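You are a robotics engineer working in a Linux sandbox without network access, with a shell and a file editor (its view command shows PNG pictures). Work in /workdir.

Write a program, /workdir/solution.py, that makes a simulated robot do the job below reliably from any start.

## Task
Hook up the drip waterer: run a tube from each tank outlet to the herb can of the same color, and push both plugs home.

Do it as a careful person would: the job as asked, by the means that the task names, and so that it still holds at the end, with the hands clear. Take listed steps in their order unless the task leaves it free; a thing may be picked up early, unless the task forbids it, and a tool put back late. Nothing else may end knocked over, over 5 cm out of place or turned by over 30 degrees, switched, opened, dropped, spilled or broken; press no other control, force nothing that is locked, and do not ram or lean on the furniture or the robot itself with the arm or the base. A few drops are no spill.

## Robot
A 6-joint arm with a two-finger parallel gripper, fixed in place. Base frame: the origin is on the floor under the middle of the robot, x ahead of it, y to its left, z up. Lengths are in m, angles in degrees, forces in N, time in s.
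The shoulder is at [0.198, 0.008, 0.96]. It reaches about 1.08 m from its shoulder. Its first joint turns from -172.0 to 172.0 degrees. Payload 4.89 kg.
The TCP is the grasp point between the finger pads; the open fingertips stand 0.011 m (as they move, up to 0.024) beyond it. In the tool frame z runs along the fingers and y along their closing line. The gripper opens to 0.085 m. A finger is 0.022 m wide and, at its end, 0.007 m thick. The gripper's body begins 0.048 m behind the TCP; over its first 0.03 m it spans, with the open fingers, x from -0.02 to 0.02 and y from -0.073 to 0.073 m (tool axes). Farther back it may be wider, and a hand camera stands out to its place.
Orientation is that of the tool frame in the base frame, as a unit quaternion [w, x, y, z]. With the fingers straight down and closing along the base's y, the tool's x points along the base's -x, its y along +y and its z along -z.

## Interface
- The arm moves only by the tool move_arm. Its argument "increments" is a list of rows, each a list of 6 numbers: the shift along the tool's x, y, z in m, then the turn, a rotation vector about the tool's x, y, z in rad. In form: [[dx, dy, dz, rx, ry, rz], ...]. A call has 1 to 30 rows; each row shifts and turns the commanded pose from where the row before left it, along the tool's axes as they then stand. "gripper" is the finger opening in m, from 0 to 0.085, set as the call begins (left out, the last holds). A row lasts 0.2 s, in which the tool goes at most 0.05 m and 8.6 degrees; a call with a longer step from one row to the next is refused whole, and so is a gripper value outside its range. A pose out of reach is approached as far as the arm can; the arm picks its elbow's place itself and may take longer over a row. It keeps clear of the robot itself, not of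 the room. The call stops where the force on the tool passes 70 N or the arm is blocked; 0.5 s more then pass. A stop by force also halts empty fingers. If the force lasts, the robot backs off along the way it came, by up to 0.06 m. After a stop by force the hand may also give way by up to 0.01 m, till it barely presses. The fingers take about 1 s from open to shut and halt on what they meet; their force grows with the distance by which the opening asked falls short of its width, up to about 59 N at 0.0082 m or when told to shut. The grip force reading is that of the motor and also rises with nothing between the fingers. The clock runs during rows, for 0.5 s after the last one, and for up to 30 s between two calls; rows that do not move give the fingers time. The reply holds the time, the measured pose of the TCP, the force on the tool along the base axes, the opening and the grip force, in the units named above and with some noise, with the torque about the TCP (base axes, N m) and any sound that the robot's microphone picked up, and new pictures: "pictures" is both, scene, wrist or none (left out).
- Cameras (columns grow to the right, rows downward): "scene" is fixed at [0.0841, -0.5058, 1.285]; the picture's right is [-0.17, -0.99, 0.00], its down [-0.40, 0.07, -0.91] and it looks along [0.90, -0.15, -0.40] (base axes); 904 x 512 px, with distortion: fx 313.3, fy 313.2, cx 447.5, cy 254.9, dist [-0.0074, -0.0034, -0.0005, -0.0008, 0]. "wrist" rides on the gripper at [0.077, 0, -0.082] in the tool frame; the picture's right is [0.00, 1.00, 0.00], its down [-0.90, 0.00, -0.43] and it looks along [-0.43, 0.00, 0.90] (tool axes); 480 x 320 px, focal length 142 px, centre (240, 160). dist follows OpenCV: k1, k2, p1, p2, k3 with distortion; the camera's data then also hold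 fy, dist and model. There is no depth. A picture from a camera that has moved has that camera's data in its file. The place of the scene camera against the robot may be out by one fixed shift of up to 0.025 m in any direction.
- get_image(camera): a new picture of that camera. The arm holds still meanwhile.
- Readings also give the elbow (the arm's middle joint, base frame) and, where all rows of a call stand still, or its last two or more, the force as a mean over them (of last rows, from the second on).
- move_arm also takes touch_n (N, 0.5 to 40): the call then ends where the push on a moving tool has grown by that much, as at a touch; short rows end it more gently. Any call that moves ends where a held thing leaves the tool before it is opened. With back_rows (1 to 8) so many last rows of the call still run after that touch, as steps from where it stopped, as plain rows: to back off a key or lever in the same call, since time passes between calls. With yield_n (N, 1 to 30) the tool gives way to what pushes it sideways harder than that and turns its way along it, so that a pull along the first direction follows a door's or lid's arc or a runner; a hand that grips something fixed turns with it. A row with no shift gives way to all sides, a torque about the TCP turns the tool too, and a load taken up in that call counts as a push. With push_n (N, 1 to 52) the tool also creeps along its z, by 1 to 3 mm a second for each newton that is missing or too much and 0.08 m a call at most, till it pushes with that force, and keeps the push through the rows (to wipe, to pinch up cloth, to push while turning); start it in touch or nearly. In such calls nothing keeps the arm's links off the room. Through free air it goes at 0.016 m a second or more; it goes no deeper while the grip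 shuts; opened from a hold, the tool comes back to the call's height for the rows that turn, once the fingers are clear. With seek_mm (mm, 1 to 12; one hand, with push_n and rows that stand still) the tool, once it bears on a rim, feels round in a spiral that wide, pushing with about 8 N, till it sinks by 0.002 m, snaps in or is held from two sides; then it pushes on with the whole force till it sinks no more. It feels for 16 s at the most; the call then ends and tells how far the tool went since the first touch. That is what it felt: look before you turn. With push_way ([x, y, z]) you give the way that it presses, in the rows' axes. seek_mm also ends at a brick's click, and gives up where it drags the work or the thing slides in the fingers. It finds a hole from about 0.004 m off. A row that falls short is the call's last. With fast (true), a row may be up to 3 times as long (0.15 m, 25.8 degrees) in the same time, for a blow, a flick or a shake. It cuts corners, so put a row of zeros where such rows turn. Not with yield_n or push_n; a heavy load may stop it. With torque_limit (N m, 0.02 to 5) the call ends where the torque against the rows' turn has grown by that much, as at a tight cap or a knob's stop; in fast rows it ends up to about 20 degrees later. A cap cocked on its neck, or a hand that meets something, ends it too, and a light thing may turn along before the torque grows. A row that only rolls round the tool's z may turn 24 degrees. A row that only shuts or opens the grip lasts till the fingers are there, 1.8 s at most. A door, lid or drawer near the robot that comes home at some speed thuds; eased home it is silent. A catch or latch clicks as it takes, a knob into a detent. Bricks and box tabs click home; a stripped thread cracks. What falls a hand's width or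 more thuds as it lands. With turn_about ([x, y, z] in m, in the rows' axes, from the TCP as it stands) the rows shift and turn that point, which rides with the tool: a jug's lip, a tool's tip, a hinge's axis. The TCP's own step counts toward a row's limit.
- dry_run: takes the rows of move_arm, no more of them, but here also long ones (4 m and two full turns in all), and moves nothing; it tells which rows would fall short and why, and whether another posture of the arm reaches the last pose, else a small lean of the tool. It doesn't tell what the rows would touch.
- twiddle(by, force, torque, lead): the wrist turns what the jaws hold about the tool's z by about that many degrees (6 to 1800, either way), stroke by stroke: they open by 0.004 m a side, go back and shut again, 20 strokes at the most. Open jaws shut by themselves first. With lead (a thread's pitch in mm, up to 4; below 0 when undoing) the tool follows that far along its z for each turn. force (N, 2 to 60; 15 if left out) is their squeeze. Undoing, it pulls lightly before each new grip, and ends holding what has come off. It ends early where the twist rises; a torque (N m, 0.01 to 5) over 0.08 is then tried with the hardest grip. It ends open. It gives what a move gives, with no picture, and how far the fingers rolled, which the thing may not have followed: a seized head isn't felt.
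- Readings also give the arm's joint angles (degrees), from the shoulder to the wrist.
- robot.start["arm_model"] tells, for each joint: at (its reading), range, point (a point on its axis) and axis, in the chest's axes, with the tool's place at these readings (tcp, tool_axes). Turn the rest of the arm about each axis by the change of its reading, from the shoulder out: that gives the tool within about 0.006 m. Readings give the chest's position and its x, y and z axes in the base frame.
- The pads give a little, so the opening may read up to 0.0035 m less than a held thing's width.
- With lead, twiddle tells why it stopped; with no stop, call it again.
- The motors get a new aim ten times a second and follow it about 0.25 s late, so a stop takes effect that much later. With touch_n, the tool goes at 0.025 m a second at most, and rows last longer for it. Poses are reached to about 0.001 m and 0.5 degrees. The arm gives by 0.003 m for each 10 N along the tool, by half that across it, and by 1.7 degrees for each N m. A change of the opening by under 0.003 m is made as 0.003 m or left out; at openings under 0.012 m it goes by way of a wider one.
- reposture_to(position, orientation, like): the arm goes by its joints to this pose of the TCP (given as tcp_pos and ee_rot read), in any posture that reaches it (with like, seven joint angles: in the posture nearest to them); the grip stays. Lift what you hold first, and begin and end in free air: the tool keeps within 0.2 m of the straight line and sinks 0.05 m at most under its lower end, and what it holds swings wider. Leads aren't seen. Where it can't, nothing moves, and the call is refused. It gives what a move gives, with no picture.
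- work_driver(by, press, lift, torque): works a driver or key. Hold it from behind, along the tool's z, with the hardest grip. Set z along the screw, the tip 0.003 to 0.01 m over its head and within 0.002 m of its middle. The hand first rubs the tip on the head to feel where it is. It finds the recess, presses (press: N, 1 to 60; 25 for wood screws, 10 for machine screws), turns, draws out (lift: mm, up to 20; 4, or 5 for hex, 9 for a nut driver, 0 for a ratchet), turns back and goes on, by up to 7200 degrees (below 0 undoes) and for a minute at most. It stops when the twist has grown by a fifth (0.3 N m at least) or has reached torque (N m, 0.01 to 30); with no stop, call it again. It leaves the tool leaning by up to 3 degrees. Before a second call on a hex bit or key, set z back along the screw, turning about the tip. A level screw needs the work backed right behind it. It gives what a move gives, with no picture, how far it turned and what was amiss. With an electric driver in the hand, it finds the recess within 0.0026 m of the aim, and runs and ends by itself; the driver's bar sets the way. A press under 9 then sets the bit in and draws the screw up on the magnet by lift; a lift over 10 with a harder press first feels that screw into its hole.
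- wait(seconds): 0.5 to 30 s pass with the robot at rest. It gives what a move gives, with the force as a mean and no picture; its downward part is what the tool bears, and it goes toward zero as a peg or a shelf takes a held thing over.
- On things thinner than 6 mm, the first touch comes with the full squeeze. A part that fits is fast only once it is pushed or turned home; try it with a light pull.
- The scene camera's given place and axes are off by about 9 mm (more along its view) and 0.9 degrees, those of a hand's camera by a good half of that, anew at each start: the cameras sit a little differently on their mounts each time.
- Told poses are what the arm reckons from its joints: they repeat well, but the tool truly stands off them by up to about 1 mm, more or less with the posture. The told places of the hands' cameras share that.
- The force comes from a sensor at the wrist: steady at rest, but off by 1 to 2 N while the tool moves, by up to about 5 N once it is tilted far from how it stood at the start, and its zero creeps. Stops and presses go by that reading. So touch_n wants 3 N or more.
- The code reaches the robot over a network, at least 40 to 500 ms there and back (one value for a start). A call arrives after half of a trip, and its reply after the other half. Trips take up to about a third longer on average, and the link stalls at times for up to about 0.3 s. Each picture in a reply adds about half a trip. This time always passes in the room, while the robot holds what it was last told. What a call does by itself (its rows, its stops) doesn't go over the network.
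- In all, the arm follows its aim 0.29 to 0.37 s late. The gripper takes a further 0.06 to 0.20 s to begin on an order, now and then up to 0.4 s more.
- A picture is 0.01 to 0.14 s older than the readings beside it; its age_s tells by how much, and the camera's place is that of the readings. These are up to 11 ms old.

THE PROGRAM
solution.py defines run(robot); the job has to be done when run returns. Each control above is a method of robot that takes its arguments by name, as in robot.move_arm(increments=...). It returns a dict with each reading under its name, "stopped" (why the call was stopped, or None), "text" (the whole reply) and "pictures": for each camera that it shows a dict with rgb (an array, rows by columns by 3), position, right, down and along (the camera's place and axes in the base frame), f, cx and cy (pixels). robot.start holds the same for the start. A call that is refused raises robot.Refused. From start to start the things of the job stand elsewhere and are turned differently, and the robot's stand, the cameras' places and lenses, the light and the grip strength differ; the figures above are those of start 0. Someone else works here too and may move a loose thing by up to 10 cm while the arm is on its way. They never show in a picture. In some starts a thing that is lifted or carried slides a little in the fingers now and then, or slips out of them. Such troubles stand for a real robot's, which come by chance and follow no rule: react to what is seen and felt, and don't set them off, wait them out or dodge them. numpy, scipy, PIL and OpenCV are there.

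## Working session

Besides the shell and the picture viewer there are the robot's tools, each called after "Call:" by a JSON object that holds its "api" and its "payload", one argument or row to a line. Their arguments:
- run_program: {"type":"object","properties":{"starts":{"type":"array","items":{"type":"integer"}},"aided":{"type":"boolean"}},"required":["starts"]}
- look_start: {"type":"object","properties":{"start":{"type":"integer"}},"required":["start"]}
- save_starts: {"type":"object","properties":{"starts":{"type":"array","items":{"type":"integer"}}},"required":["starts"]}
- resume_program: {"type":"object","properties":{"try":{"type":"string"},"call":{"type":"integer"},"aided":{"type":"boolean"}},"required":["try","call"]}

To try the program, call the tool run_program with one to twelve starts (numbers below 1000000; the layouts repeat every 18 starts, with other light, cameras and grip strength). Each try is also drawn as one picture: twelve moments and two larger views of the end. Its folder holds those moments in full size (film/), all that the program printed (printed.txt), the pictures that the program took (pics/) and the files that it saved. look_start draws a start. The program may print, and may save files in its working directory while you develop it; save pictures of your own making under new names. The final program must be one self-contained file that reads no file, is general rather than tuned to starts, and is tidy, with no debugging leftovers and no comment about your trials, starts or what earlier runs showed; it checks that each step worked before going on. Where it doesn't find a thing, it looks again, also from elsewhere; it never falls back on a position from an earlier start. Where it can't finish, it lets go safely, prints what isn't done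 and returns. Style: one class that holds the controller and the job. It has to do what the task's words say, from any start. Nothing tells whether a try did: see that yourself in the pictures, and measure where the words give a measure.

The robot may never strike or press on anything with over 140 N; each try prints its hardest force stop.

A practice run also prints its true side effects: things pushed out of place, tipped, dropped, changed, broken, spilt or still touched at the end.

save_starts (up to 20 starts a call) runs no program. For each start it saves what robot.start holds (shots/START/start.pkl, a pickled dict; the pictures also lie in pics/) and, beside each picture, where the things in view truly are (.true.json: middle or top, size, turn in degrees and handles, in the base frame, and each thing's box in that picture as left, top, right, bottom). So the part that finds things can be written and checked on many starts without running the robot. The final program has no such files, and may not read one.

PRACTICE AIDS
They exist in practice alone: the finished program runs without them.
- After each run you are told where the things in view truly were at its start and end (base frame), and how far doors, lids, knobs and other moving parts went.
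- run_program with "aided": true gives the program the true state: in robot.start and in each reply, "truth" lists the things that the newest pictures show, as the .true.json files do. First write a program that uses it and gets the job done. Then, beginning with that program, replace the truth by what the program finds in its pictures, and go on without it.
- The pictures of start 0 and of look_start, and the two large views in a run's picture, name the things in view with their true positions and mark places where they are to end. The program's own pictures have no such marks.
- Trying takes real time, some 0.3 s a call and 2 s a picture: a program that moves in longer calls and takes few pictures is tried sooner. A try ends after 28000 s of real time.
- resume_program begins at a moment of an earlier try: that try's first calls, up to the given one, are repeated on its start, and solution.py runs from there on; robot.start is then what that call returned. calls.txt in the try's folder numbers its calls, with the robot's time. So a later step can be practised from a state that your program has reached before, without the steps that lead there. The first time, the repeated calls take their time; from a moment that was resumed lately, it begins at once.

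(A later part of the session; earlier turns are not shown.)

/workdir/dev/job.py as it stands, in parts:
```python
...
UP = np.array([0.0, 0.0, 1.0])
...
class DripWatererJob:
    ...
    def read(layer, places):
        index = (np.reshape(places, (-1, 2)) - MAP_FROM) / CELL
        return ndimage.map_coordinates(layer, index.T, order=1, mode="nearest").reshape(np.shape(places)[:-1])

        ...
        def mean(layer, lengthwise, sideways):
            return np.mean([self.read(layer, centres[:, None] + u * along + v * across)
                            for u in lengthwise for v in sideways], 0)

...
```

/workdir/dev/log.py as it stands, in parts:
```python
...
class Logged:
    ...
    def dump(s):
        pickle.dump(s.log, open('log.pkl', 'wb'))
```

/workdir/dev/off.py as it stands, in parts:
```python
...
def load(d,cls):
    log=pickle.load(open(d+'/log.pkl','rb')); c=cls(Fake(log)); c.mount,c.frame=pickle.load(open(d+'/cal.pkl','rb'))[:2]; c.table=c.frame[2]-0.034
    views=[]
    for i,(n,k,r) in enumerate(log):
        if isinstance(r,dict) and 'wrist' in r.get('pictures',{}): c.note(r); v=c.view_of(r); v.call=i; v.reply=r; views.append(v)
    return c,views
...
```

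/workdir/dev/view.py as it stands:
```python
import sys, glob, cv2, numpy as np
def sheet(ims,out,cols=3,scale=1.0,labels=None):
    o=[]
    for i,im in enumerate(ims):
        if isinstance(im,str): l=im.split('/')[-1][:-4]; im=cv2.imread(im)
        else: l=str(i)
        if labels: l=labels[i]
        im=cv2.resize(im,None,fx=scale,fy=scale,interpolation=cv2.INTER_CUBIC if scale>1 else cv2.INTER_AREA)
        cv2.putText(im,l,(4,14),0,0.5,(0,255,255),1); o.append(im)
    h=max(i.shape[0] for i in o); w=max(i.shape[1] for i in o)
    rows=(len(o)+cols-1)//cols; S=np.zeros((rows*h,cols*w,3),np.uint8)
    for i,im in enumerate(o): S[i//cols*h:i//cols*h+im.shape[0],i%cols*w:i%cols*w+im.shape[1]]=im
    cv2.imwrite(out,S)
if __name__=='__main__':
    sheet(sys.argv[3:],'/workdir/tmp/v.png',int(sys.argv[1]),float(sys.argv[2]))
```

```bash
cd /workdir; python3 - <<'EOF'
import glob,re,pickle
for d in sorted(glob.glob('runs/01[01]_start*')):
    L=open(d+'/out.txt').read().split('\n')
    log=pickle.load(open(d+'/log.pkl','rb'))
    F=[];g=[]
    for i,l in enumerate(L):
        if 'push' in l and 'snap' in l:
            F.append(round(max(float(l.split()[2]),float(L[i-1].split()[2]) if 'push' in L[i-1] else 0))); g.append(log[int(l.split()[0][1:-1])][2]['grasp_force'])
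        if 'FAILED' in l:
            k=i-1
            while 'push' in L[k]: k-=1
            print('   FAIL',l[:30],[(round(float(x.split()[2])),round(float(x.split()[3]),1)) for x in L[k+1:i]])
    print(d[5:],F,g[:1])
EOF
```

```text
010_start10 [28, 33, 19, 36, 24, 33, 34, 30, 25, 29, 29, 23] [82.2]
010_start11 [25, 22, 20, 17, 28, 22, 35, 32, 23, 34, 37, 17, 16, 19] [72.5]
010_start13 [18, 23, 18, 27, 28, 19, 19, 31, 39, 23, 21, 24, 35, 26] [63.8]
010_start3 [20, 33, 26, 26, 24, 25, 26, 28, 24, 21, 28, 18, 16, 27] [59.9]
010_start6 [35, 34, 32, 18, 25, 17, 23, 30, 20, 26, 24, 27, 26, 23] [52.7]
010_start9 [29, 24, 25, 46, 28, 39, 26, 26, 32, 20, 18, 24, 23, 21] [59.2]
011_start0 [22, 21, 34, 21, 25, 21, 27, 27, 23, 25, 22, 30] [58.5]
011_start1 [27, 16, 25, 40, 20, 15, 22, 17, 25, 23] [62.1]
   FAIL [115] FAILED to plug in 13 [(49, -10.2), (43, -1.1), (45, -0.8), (56, -0.4)]
011_start12 [28, 26, 21, 29, 22] [69.8]
   FAIL [47] FAILED to plug in 8 [(44, -9.7), (49, -8.0), (49, -3.8), (49, -0.1), (49, 3.9), (54, 5.5)]
   FAIL [70] FAILED to plug in 8 [(34, -6.0), (45, -5.7), (55, -5.7)]
   FAIL [94] FAILED to plug in 8 [(23, -3.0), (33, -2.7), (44, -2.2), (54, -1.9)]
011_start14 [20] [70.2]
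   FAIL [184] FAILED to plug in 13 [(49, -9.8), (53, -7.2)]
   FAIL [209] FAILED to plug in 13 [(44, -8.9), (48, -5.4), (47, -1.7), (43, 3.6), (56, 3.9)]
   FAIL [232] FAILED to plug in 13 [(42, -8.6), (49, -6.4), (51, -3.4)]
011_start15 [21, 27, 27, 38, 40, 31, 35, 42, 20, 26, 27, 19, 25, 44] [82.8]
011_start16 [25, 25, 24, 20, 17, 18, 23, 34, 29, 20, 32, 30, 22, 21] [65.2]
011_start17 [32] [69.4]
   FAIL [221] FAILED to plug in 7 [(40, -7.5), (42, -3.8), (47, -2.3), (48, 2.3), (48, 5.7), (56, 7.5)]
   FAIL [247] FAILED to plug in 7 [(43, -7.5), (43, -3.8), (29, 3.5), (40, 3.9), (50, 5.4), (57, 7.6)]
   FAIL [274] FAILED to plug in 7 [(37, -6.0), (42, -3.2), (42, 0.2), (40, 5.2), (47, 7.0), (58, 7.2)]
   FAIL [300] FAILED to plug in 7 [(40, -6.2), (42, -3.5), (46, -0.5), (44, 4.4), (47, 7.0), (58, 7.3)]
   FAIL [326] FAILED to plug in 7 [(36, -5.0), (40, -2.1), (45, -0.1), (47, 5.2), (46, 7.1), (58, 7.4)]
   FAIL [352] FAILED to plug in 7 [(30, -3.1), (33, -0.9), (42, 1.1), (41, 6.6), (46, 7.0), (60, 7.2)]
   FAIL [378] FAILED to plug in 7 [(33, -4.4), (38, -1.9), (43, 0.8), (42, 6.2), (47, 7.1), (59, 7.3)]
   FAIL [404] FAILED to plug in 7 [(31, -4.2), (35, -1.0), (38, 2.3), (35, 6.6), (48, 7.0), (60, 7.3)]
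   FAIL [430] FAILED to plug in 7 [(35, -4.6), (40, -2.4), (46, 0.1), (45, 3.7), (48, 7.1), (59, 7.3)]
   FAIL [456] FAILED to plug in 7 [(36, -5.0), (41, -2.9), (45, -0.4), (47, 3.7), (47, 7.0), (58, 7.3)]
   FAIL [482] FAILED to plug in 7 [(37, -5.7), (41, -2.8), (46, -0.5), (47, 3.2), (47, 7.1), (58, 7.5)]
   FAIL [508] FAILED to plug in 7 [(40, -6.4), (42, -3.1), (45, -0.1), (44, 4.0), (47, 7.0), (59, 7.4)]
   FAIL [534] FAILED to plug in 7 [(38, -6.1), (42, -3.8), (45, -0.8), (45, 3.2), (44, 7.1), (56, 7.3)]
   FAIL [560] FAILED to plug in 7 [(37, -5.6), (42, -3.3), (43, 0.1), (43, 3.9), (47, 6.9), (58, 7.2)]
   FAIL [586] FAILED to plug in 7 [(37, -6.0), (42, -4.1), (42, -0.2), (39, 4.9), (43, 7.1), (56, 7.4)]
011_start2 [19, 26, 25, 23, 26, 18, 34, 22, 22, 40, 22] [76.4]
   FAIL [79] FAILED to plug in 11 [(48, -9.3), (51, -6.6)]
   FAIL [178] FAILED to plug in 13 [(46, -9.8), (51, -6.8)]
   FAIL [202] FAILED to plug in 13 [(44, -8.6), (50, -6.5), (49, -2.8), (50, 1.4)]
011_start4 [30, 32, 35, 35, 25, 19, 27, 14, 18] [80.1]
011_start5 [20, 29, 18, 23, 34, 23, 25, 22, 36, 24, 27, 27, 37, 31] [59.0]
   FAIL [78] FAILED to plug in 11 [(48, -9.8), (50, -6.9)]
   FAIL [152] FAILED to plug in 13 [(45, -9.5), (47, -6.8), (48, -2.7), (46, 1.4), (45, 5.2), (59, 5.3)]
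   FAIL [178] FAILED to plug in 13 [(42, -8.8), (38, -3.3), (32, 1.9), (32, 5.4), (42, 5.5), (54, 5.8)]
   FAIL [204] FAILED to plug in 13 [(40, -8.1), (43, -4.9), (48, -3.2), (48, 2.1), (48, 5.1), (57, 5.4)]
   FAIL [228] FAILED to plug in 13 [(38, -6.9), (42, -5.0), (48, -2.3), (51, 0.8)]
   FAIL [254] FAILED to plug in 13 [(38, -7.4), (44, -5.6), (45, -2.1), (43, 3.0), (47, 5.0), (56, 5.3)]
   FAIL [280] FAILED to plug in 13 [(39, -7.4), (43, -5.2), (47, -2.8), (45, 2.7), (46, 5.1), (58, 5.4)]
   FAIL [306] FAILED to plug in 13 [(39, -8.2), (44, -5.8), (43, -0.7), (41, 3.4), (48, 5.2), (57, 5.4)]
   FAIL [332] FAILED to plug in 13 [(41, -8.4), (43, -4.9), (46, -1.8), (42, 3.2), (47, 5.1), (56, 5.4)]
   FAIL [358] FAILED to plug in 13 [(41, -7.8), (44, -5.0), (47, -2.0), (44, 3.4), (48, 5.2), (58, 5.4)]
   FAIL [384] FAILED to plug in 13 [(40, -8.4), (43, -5.1), (45, -1.7), (43, 3.1), (47, 5.1), (57, 5.4)]
   FAIL [410] FAILED to plug in 13 [(39, -8.0), (42, -5.0), (46, -2.5), (47, 1.6), (46, 5.1), (55, 5.4)]
   FAIL [436] FAILED to plug in 13 [(41, -8.4), (43, -5.0), (47, -2.5), (45, 2.3), (47, 5.0), (56, 5.3)]
   FAIL [462] FAILED to plug in 13 [(40, -8.1), (42, -5.2), (47, -2.0), (45, 2.6), (47, 5.1), (57, 5.3)]
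   FAIL [488] FAILED to plug in 13 [(40, -8.1), (43, -4.8), (46, -1.9), (44, 2.8), (49, 5.3), (60, 5.7)]
   FAIL [514] FAILED to plug in 13 [(41, -8.4), (43, -4.8), (47, -2.4), (45, 2.6), (47, 5.0), (56, 5.3)]
   FAIL [540] FAILED to plug in 13 [(37, -6.8), (43, -4.6), (45, -1.7), (45, 4.6), (49, 5.2), (59, 5.4)]
   FAIL [566] FAILED to plug in 13 [(40, -8.3), (43, -5.4), (45, -1.8), (42, 2.7), (45, 5.1), (56, 5.4)]
   FAIL [592] FAILED to plug in 13 [(41, -8.2), (44, -4.9), (46, -1.4), (43, 4.1), (47, 5.1), (58, 5.4)]
   FAIL [618] FAILED to plug in 13 [(40, -7.8), (44, -5.2), (45, -1.9), (43, 3.0), (46, 5.2), (57, 5.5)]
   FAIL [644] FAILED to plug in 13 [(40, -8.5), (44, -5.0), (44, -1.2), (42, 3.7), (45, 5.3), (56, 5.6)]
   FAIL [670] FAILED to plug in 13 [(39, -7.1), (42, -4.5), (47, -1.7), (45, 3.0), (49, 5.2), (60, 5.4)]
   FAIL [696] FAILED to plug in 13 [(40, -8.1), (43, -5.3), (46, -1.9), (44, 3.1), (48, 5.3), (58, 5.5)]
   FAIL [722] FAILED to plug in 13 [(40, -8.2), (44, -4.9), (43, -1.0), (41, 4.7), (47, 5.2), (57, 5.4)]
011_start7 [27, 26, 23, 39, 23] [72.6]
   FAIL [134] FAILED to plug in 3 [(45, -8.4), (32, 0.4), (39, 0.6), (49, 0.9), (50, 5.0)]
011_start8 [25, 25, 28, 29, 39, 37, 30, 22, 25, 31, 29, 28, 39, 20] [69.1]
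```

```bash
cd /workdir; cat > tmp/ih2.py <<'EOF'
import sys,pickle,numpy as np,cv2; sys.path.insert(0,'/workdir/dev')
from view import sheet
D=pickle.load(open('tmp/inhand.pkl','rb'))
rng=np.random.default_rng(1)
sel=[r for r in D if r['ok']]; sel=[sel[i] for i in rng.choice(len(sel),9)]
bad=[r for r in D if r['views'][1]['truth'] and abs(r['views'][1]['truth'].get('tilt',90)-90)>8]
print([ (r['views'][1]['truth'].get('tilt')) for r in bad]); print(bad[0]['views'][1]['truth'])
sel+=bad[:3]+bad[5:40:6]
ims=[];lab=[]
for k in (1,2):
  for r in sel:
    v=r['views'][k]; ims.append(v['rgb'][160:230,215:265,::-1].copy()); lab.append(str(v['truth'] and v['truth'].get('tilt',90)))
sheet(ims,'tmp/v.png',9,4,lab)
EOF
python3 tmp/ih2.py
```

```text
[73, 64, 79, 105, 111, 116, 115, 114, 113, 111, 110, 106, 105, 105, 104, 81, 78, 101, 107, 107, 106, 106, 107, 107, 107, 107, 106, 107, 107, 107, 106, 110, 107, 106, 106, 106, 106, 107, 107]
{'name': 'tube plug', 'centre': [0.585, -0.489, 0.78], 'size': [0.015, 0.015, 0.044], 'yaw': -156.0, 'tilt': 73, 'foot_top_z': [0.764, 0.795]}
```

View /workdir/tmp/v.png

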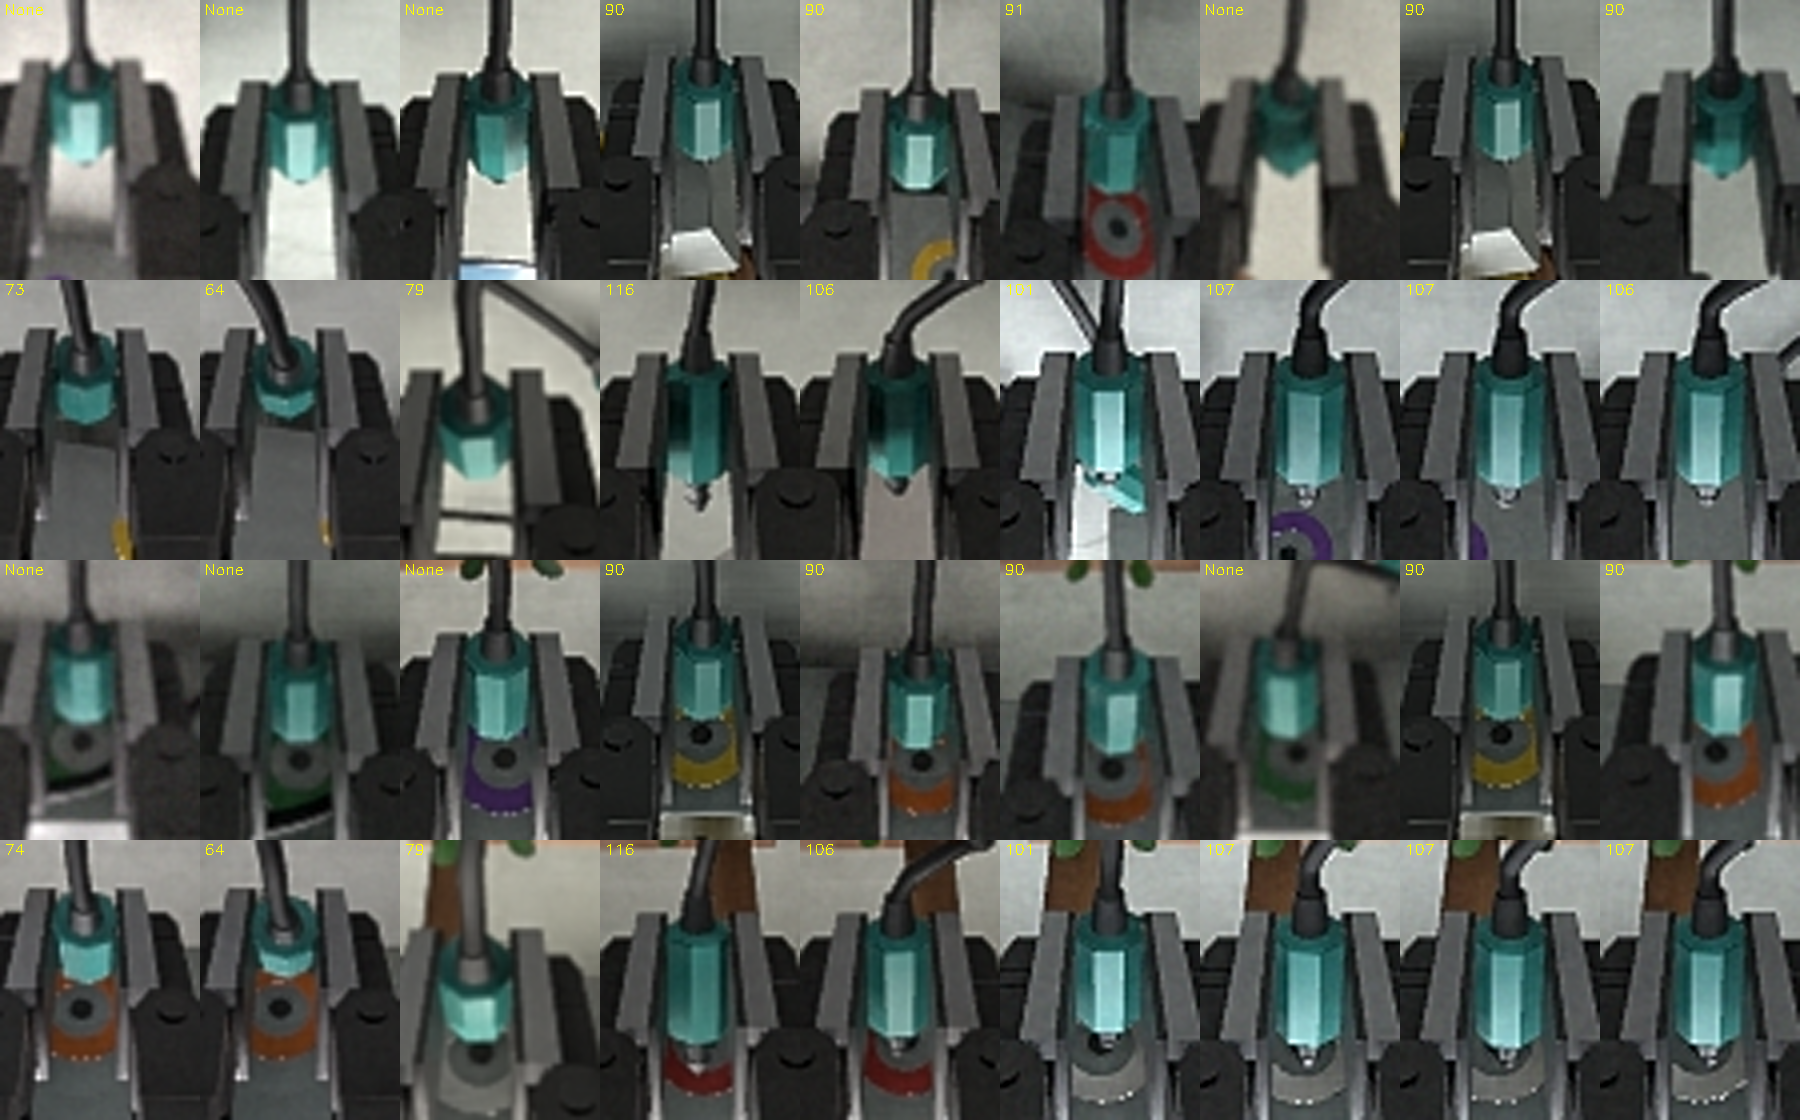

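```bash
cd /workdir; cat > tmp/ih3.py <<'EOF'
import sys,pickle,numpy as np,cv2; sys.path.insert(0,'/workdir/dev')
from view import sheet
from scipy.optimize import least_squares
rad=np.radians; UP=np.array([0,0,1.])
np.set_printoptions(precision=2,suppress=True,linewidth=200)
D=pickle.load(open('tmp/inhand.pkl','rb'))
def nominal(v):
    ax=v['axes']; tilt=np.arccos(-ax[2,2]); h=np.cross(ax[:,1],UP); h/=np.linalg.norm(h)
    tip=(0.0113-0.0045-0.011*np.cos(tilt))*h+(0.0015+0.011*np.sin(tilt)-0.0075)*UP
    return v['pos']+0.0235*ax[:,2]-tip,h,ax[:,1]
def tealness(rgb):
    rgb=np.float32(rgb); 
    r,g,b=np.moveaxis(cv2.GaussianBlur(rgb,(0,0),0.5),-1,0)
    ch=np.minimum(g,b)-r-1.2*np.abs(g-b)
    return ch/(0.3*np.maximum(g,45))
def fit(v,HB=0.0095,R=0.0077,teal=None):
    c,h,y=nominal(v); pos,axes=v['cam']
    def proj(p):
        l=(p-pos)@axes; return v['centre']+v['f']*l[...,:2]/l[...,2:]
    sight=(c-pos)/np.linalg.norm(c-pos); perp=np.cross(sight,y); perp*=np.sign(perp[2])
    cell=0.0004; t=np.arange(-70,71)*cell; s=np.arange(-22,23)*cell
    px=np.float32(proj(c+t[:,None,None]*perp+s[None,:,None]*y))
    patch=cv2.remap(teal,px[...,0],px[...,1],cv2.INTER_LINEAR)
    ang=np.arange(16)*np.pi/8; best=[]
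    P=rad(np.arange(-36,37,2))
    for p in P:
        ax=h*np.cos(p)+UP*np.sin(p); up=np.cross(ax,y)
        T=np.zeros((101,39),np.float32)
        for (x0,x1,r,val) in ((-HB,HB,R,1),(-HB-0.01,-HB,0.004,0)):
            pts=np.array([x0,x1])[:,None,None]*ax+r*(np.cos(ang)[:,None]*y+np.sin(ang)[:,None]*up)
            pts=pts.reshape(-1,3); sc=np.linalg.norm(c-pos)/(np.linalg.norm(c-pos)+pts@sight)
            q=np.stack([pts@y*sc/cell+19,pts@perp*sc/cell+50],-1)
            cv2.fillConvexPoly(T,cv2.convexHull(np.int32(np.round(q*16))),val,8,4)
        T=cv2.GaussianBlur(T,(0,0),1.8)
        m=cv2.matchTemplate(patch,T,cv2.TM_CCOEFF_NORMED); i,j=np.unravel_index(m.argmax(),m.shape)
        best.append((m[i,j],np.degrees(p),(i-20)*cell*1e3,(j-3)*cell*1e3))
    return max(best),c,h,perp,patch
if __name__=='__main__':
  for mode in ('view','raw'):
   for HB in (0.0095,0.0105):
    O=[]
    for r in D:
        for k in (1,2):
            v=r['views'][k]; t=v['truth']
            if t is None: continue
            teal=v['teal'] if mode=='view' else np.float32(np.clip(tealness(v['rgb'])-0.15,0,1))
            b,c,h,perp,_=fit(v,HB,teal=teal); e=(np.array(t['centre'])-c)*1e3
            O.append(np.r_[k,b,t.get('tilt',90)-90,e@perp,e@h,e[2]])
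    O=np.array(O)
    for k in (1,2):
        o=O[O[:,0]==k]; lev=np.abs(o[:,5])<3
        for nm,m in (('level',lev),('pitched',~lev)):
            print(mode,HB,k,nm,m.sum(),'score',np.percentile(o[m,1],[0,5,50]),'pitch err',np.percentile(o[m,2]-o[m,5],[0,5,50,95,100]),'perp err',np.percentile(o[m,3]-o[m,6],[0,5,50,95,100]))
  print('dx',np.percentile(O[np.abs(O[:,5])<3,7],[0,5,50,95,100]),'dz',np.percentile(O[np.abs(O[:,5])<3,8],[0,5,50,95,100]))
EOF
python3 tmp/ih3.py
```

```text
view 0.0095 1 level 137 score [0.66 0.79 0.93] pitch err [ 2.   8.  16.  22.4 36. ] perp err [-2.59 -1.99 -0.68  0.35  3.61]
view 0.0095 1 pitched 46 score [0.69 0.77 0.85] pitch err [ 3.    3.25 19.   21.   23.  ] perp err [-2.96 -2.69 -1.97  0.31  1.21]
view 0.0095 2 level 136 score [0.7  0.91 0.96] pitch err [ 8.   12.   16.   21.25 24.  ] perp err [-2.25 -1.9  -0.93  0.77  1.71]
view 0.0095 2 pitched 47 score [0.81 0.82 0.87] pitch err [ 2.   7.6 19.  21.  26. ] perp err [-2.87 -2.83 -2.11  0.73  1.06]
view 0.0105 1 level 137 score [0.69 0.79 0.91] pitch err [-4.  2.  8. 14. 36.] perp err [-2.99 -2.3  -0.92  0.22  4.41]
view 0.0105 1 pitched 46 score [0.7  0.81 0.88] pitch err [-1.    1.25 19.   21.   25.  ] perp err [-2.7  -2.54 -1.72  0.31  1.21]
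view 0.0105 2 level 136 score [0.7  0.9  0.95] pitch err [ 5.  6. 10. 14. 16.] perp err [-2.47 -1.99 -1.04  0.74  1.31]
view 0.0105 2 pitched 47 score [0.86 0.87 0.91] pitch err [ 0.  5. 19. 20. 20.] perp err [-2.84 -2.44 -2.03  0.72  1.06]
raw 0.0095 1 level 137 score [0.66 0.73 0.89] pitch err [-36.    3.6  16.   26.   36. ] perp err [-4.19 -2.87 -1.28  0.19  3.21]
raw 0.0095 1 pitched 46 score [0.72 0.79 0.86] pitch err [-1.    0.25 19.   21.   23.  ] perp err [-3.5  -3.03 -2.42 -0.4   1.21]
raw 0.0095 2 level 136 score [0.65 0.8  0.92] pitch err [ 4.  8. 18. 24. 30.] perp err [-2.99 -2.54 -1.19  0.57  1.71]
raw 0.0095 2 pitched 47 score [0.77 0.83 0.87] pitch err [ 4.   5.6 19.  21.7 26. ] perp err [-3.24 -3.21 -2.56  0.02  1.06]
raw 0.0105 1 level 137 score [0.65 0.72 0.88] pitch err [-37.    0.6   8.   16.4  36. ] perp err [-3.5  -3.02 -1.42  0.04  4.01]
raw 0.0105 1 pitched 46 score [0.73 0.82 0.89] pitch err [-3.   -0.25 19.   21.   25.  ] perp err [-3.1  -2.78 -2.12 -0.4   1.21]
raw 0.0105 2 level 136 score [0.64 0.79 0.91] pitch err [ 1.   3.5 10.  18.  24. ] perp err [-3.39 -2.81 -1.35  0.5   1.31]
raw 0.0105 2 pitched 47 score [0.76 0.86 0.91] pitch err [ 0.   2.3 19.  21.  23. ] perp err [-2.84 -2.8  -2.18  0.01  0.66]
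dx [-4.3  -2.6   0.3   2.69  4.69] dz [-2.06 -1.2   0.04  1.06  1.85]
```

```bash
cd /workdir; cat > tmp/ih4.py <<'EOF'
from ih3 import *
import collections
def variants(v):
    rgb=np.float32(v['rgb'])
    r,g,b=np.moveaxis(rgb,-1,0)
    yield 'view',v['teal']
    # white balance from grey fingers/background around the plug
    c,h,y=nominal(v); pos,axes=v['cam']; l=(c-pos)@axes; u,w=np.int32(v['centre']+v['f']*l[:2]/l[2])
    grey=np.median((rgb/np.maximum(rgb.mean(-1,keepdims=True),1))[w-30:w+30,u-30:u+30].reshape(-1,3),0)
    r,g,b=np.moveaxis(rgb/grey,-1,0)
    ch=np.minimum(g,b)-r-0.7*np.abs(g-b)
    ch=np.float32(ch)
    top=np.percentile(ch[w-8:w+8,u-5:u+6],50)
    yield 'lin',np.clip(ch/top,0,1)
    yield 'lin.6',np.clip(ch/top/0.6,0,1)
    yield 'sat',np.float32(np.clip(ch/np.maximum(g,30)/np.percentile((ch/np.maximum(g,30))[w-8:w+8,u-5:u+6],40),0,1))
for HB in (0.0115,0.0125):
    O=collections.defaultdict(list)
    for r in D:
        for k in (1,2):
            v=r['views'][k]; t=v['truth']
            if t is None: continue
            for nm,teal in variants(v):
                b,c,h,perp,_=fit(v,HB,teal=teal); e=(np.array(t['centre'])-c)*1e3
                O[nm].append(np.r_[k,b,t.get('tilt',90)-90,e@perp,e@h,e[2]])
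    for mode,A in O.items():
      A=np.array(A)
      for k in (1,2):
        o=A[A[:,0]==k]; lev=np.abs(o[:,5])<3
        for nm,m in (('level',lev),('pitched',~lev)):
            print(mode,HB,k,nm,'score',np.percentile(o[m,1],[0,50]),'pitch err',np.percentile(o[m,2]-o[m,5],[0,5,50,95,100]).round(),'perp err',np.percentile(o[m,3]-o[m,6],[0,5,50,95,100]).round(1))
EOF
cd tmp && sed -i "s#open('tmp/inhand#open('/workdir/tmp/inhand#" ih3.py && python3 ih4.py
```

```text
view 0.0115 1 level score [0.71 0.9 ] pitch err [-6. -1.  4.  8. 36.] perp err [-3.  -2.4 -1.   0.2  4.8]
view 0.0115 1 pitched score [0.71 0.87] pitch err [-3. -1. 11. 15. 21.] perp err [-3.1 -2.8 -2.   0.3  1.6]
view 0.0115 2 level score [0.7  0.94] pitch err [ 2.  2.  6.  8. 12.] perp err [-2.5 -2.1 -1.1  0.6  1.3]
view 0.0115 2 pitched score [0.85 0.91] pitch err [ 0.  2. 13. 18. 19.] perp err [-2.5 -2.4 -2.   0.7  1.1]
lin 0.0115 1 level score [0.7  0.92] pitch err [-2.  0.  3.  7. 36.] perp err [-2.7 -2.1 -1.   0.3  4.8]
lin 0.0115 1 pitched score [0.74 0.88] pitch err [ 0.  1.  9. 15. 25.] perp err [-2.7 -2.5 -1.7  0.7  1.2]
lin 0.0115 2 level score [0.72 0.93] pitch err [-2. -2.  2.  4.  8.] perp err [-2.5 -2.  -1.1  0.7  1.3]
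lin 0.0115 2 pitched score [0.84 0.89] pitch err [-1.  2.  8. 12. 15.] perp err [-2.5 -2.4 -2.   0.7  1.1]
lin.6 0.0115 1 level score [0.72 0.95] pitch err [ 2.  4.  6. 10. 36.] perp err [-2.7 -2.  -0.9  0.3  4.4]
lin.6 0.0115 1 pitched score [0.76 0.91] pitch err [ 3.  5. 12. 19. 21.] perp err [-2.7 -2.5 -1.6  0.6  1.2]
lin.6 0.0115 2 level score [0.69 0.95] pitch err [ 2.  4.  6.  8. 12.] perp err [-2.3 -2.  -1.   0.7  1.3]
lin.6 0.0115 2 pitched score [0.87 0.92] pitch err [ 2.  2. 13. 17. 19.] perp err [-2.5 -2.4 -1.8  0.7  1.1]
sat 0.0115 1 level score [0.73 0.92] pitch err [ 0.  2.  7. 12. 36.] perp err [-3.3 -2.5 -1.3  0.2  4. ]
sat 0.0115 1 pitched score [0.74 0.9 ] pitch err [ 0.  3. 16. 20. 21.] perp err [-3.5 -2.8 -2.2  0.2  1.6]
sat 0.0115 2 level score [0.68 0.93] pitch err [ 3.  4.  8. 12. 20.] perp err [-2.6 -2.2 -1.1  0.7  1.7]
sat 0.0115 2 pitched score [0.86 0.92] pitch err [ 0.  4. 17. 21. 22.] perp err [-2.5 -2.4 -2.   0.7  1.1]
view 0.0125 1 level score [0.72 0.9 ] pitch err [-9. -3.  1.  4. 36.] perp err [-3.  -2.4 -1.1  0.   4.8]
view 0.0125 1 pitched score [0.71 0.86] pitch err [-6. -4.  3.  7. 17.] perp err [-3.1 -3.  -2.2  0.3  1.6]
view 0.0125 2 level score [0.7  0.93] pitch err [-2. -2.  2.  4.  6.] perp err [-2.6 -2.3 -1.2  0.7  1.3]
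view 0.0125 2 pitched score [0.84 0.9 ] pitch err [ 0.  0.  6.  9. 10.] perp err [-2.9 -2.8 -2.3  0.7  1.1]
lin 0.0125 1 level score [0.72 0.92] pitch err [-5. -3.  0.  4. 36.] perp err [-2.7 -2.1 -1.   0.3  4.8]
lin 0.0125 1 pitched score [0.74 0.87] pitch err [-4. -2.  2.  6. 17.] perp err [-3.1 -2.8 -2.   0.7  1.2]
lin 0.0125 2 level score [0.72 0.92] pitch err [-6. -4.  0.  2.  4.] perp err [-2.5 -2.  -1.1  0.7  1.3]
lin 0.0125 2 pitched score [0.82 0.88] pitch err [-4. -3.  1.  3.  5.] perp err [-2.9 -2.7 -2.2  0.7  1.1]
lin.6 0.0125 1 level score [0.74 0.94] pitch err [-1.  0.  2.  6. 36.] perp err [-2.7 -2.1 -1.   0.3  4.4]
lin.6 0.0125 1 pitched score [0.78 0.9 ] pitch err [ 0.  1.  5.  9. 17.] perp err [-3.1 -2.7 -2.   0.6  1.2]
lin.6 0.0125 2 level score [0.69 0.94] pitch err [-2.  0.  2.  4.  8.] perp err [-2.5 -2.1 -1.1  0.7  1.3]
lin.6 0.0125 2 pitched score [0.85 0.91] pitch err [ 0.  0.  5.  8. 10.] perp err [-2.8 -2.5 -2.1  0.7  1.1]
sat 0.0125 1 level score [0.74 0.92] pitch err [-3. -1.  2.  8. 36.] perp err [-3.3 -2.6 -1.3  0.1  4. ]
sat 0.0125 1 pitched score [0.75 0.88] pitch err [-2. -1.  6. 11. 17.] perp err [-3.5 -3.1 -2.6  0.2  1.6]
sat 0.0125 2 level score [0.68 0.93] pitch err [-2.  0.  4.  7. 12.] perp err [-2.7 -2.2 -1.2  0.7  1.4]
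sat 0.0125 2 pitched score [0.85 0.9 ] pitch err [ 0.  2.  8. 12. 13.] perp err [-2.8 -2.7 -2.2  0.7  1.1]
```

```bash
cd /workdir
cat > dev/looks.py <<'EOF'
# collects the table looks of runs into tmp/looks/*.pkl
import sys,glob,re,pickle,os; sys.path.insert(0,'/workdir/dev')
import numpy as np
os.makedirs('/workdir/tmp/looks',exist_ok=True)
for d in sys.argv[1:]:
    log=pickle.load(open(d+'/log.pkl','rb')); cal=pickle.load(open(d+'/cal.pkl','rb'))
    L=open(d+'/out.txt').read().split('\n'); filled=set(); last=None; cur=None; seen=0
    for i,l in enumerate(L):
        m=re.match(r'\[(\d+)\]  before (\d+)',l)
        if m: cur=int(m[2])
        if 'push' in l and 'snap' in l: filled.add(cur)
        m=re.match(r'\[(\d+)\] look',l)
        if not m: continue
        n=int(m[1]); f=re.search(r'FINISH (\d)',L[i+1]); key=(len(filled),)
        seen=seen+1 if key==last else 0; last=key
        if seen>2: continue
        pickle.dump(dict(start=log[0][2],cal=cal,replies=[log[k][2] for k in range(n-3,n+1)],socket=int(f[1]) if f else None,filled=set(filled)),open(f'/workdir/tmp/looks/{os.path.basename(d)}_{n:03d}.pkl','wb'))
EOF
python3 dev/looks.py runs/01[01]_start*; ls tmp/looks | wc -l; python3 - <<'EOF'
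import pickle
k=pickle.load(open('/workdir/tmp/looks/011_start12_017.pkl','rb'))
for r in k['replies']:
    print([ (t['name'][:9]) for t in r['truth']])
print(k['replies'][1]['truth'][:3])
EOF
```

```text
245
['drip tube', 'tube plug', 'tube plug', 'drip tube', 'tube plug', 'tube plug', 'drip tube', 'tube plug', 'tube plug', 'drip tube', 'tube plug', 'tube plug', 'drip tube', 'tube plug', 'tube plug', 'drip tube']
['drip tube', 'tube plug', 'tube plug', 'drip tube', 'tube plug', 'tube plug', 'drip tube', 'tube plug', 'tube plug', 'drip tube', 'tube plug', 'tube plug', 'drip tube', 'tube plug', 'tube plug', 'drip tube']
['drip tube', 'tube plug', 'tube plug', 'drip tube', 'tube plug', 'tube plug', 'drip tube', 'tube plug', 'tube plug', 'drip tube', 'tube plug', 'tube plug', 'drip tube', 'tube plug', 'tube plug', 'drip tube']
['drip tube', 'tube plug', 'tube plug', 'drip tube', 'tube plug', 'tube plug', 'drip tube', 'tube plug', 'tube plug', 'drip tube', 'tube plug', 'tube plug', 'drip tube', 'tube plug', 'tube plug', 'drip tube']
[{'name': 'drip tube', 'centre': [0.284, 0.442, 0.744], 'corners': [[0.214, 0.429, 0.742], [0.223, 0.403, 0.744], [0.373, 0.445, 0.748], [0.352, 0.501, 0.747]], 'top_z': 0.748}, {'name': 'tube plug', 'centre': [0.37, 0.511, 0.747], 'size': [0.015, 0.015, 0.044], 'yaw': -61.0, 'tilt': 90, 'foot_top_z': [0.739, 0.755]}, {'name': 'tube plug', 'centre': [0.393, 0.451, 0.748], 'size': [0.015, 0.015, 0.044], 'yaw': -75.0, 'tilt': 88, 'foot_top_z': [0.739, 0.757]}]
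```

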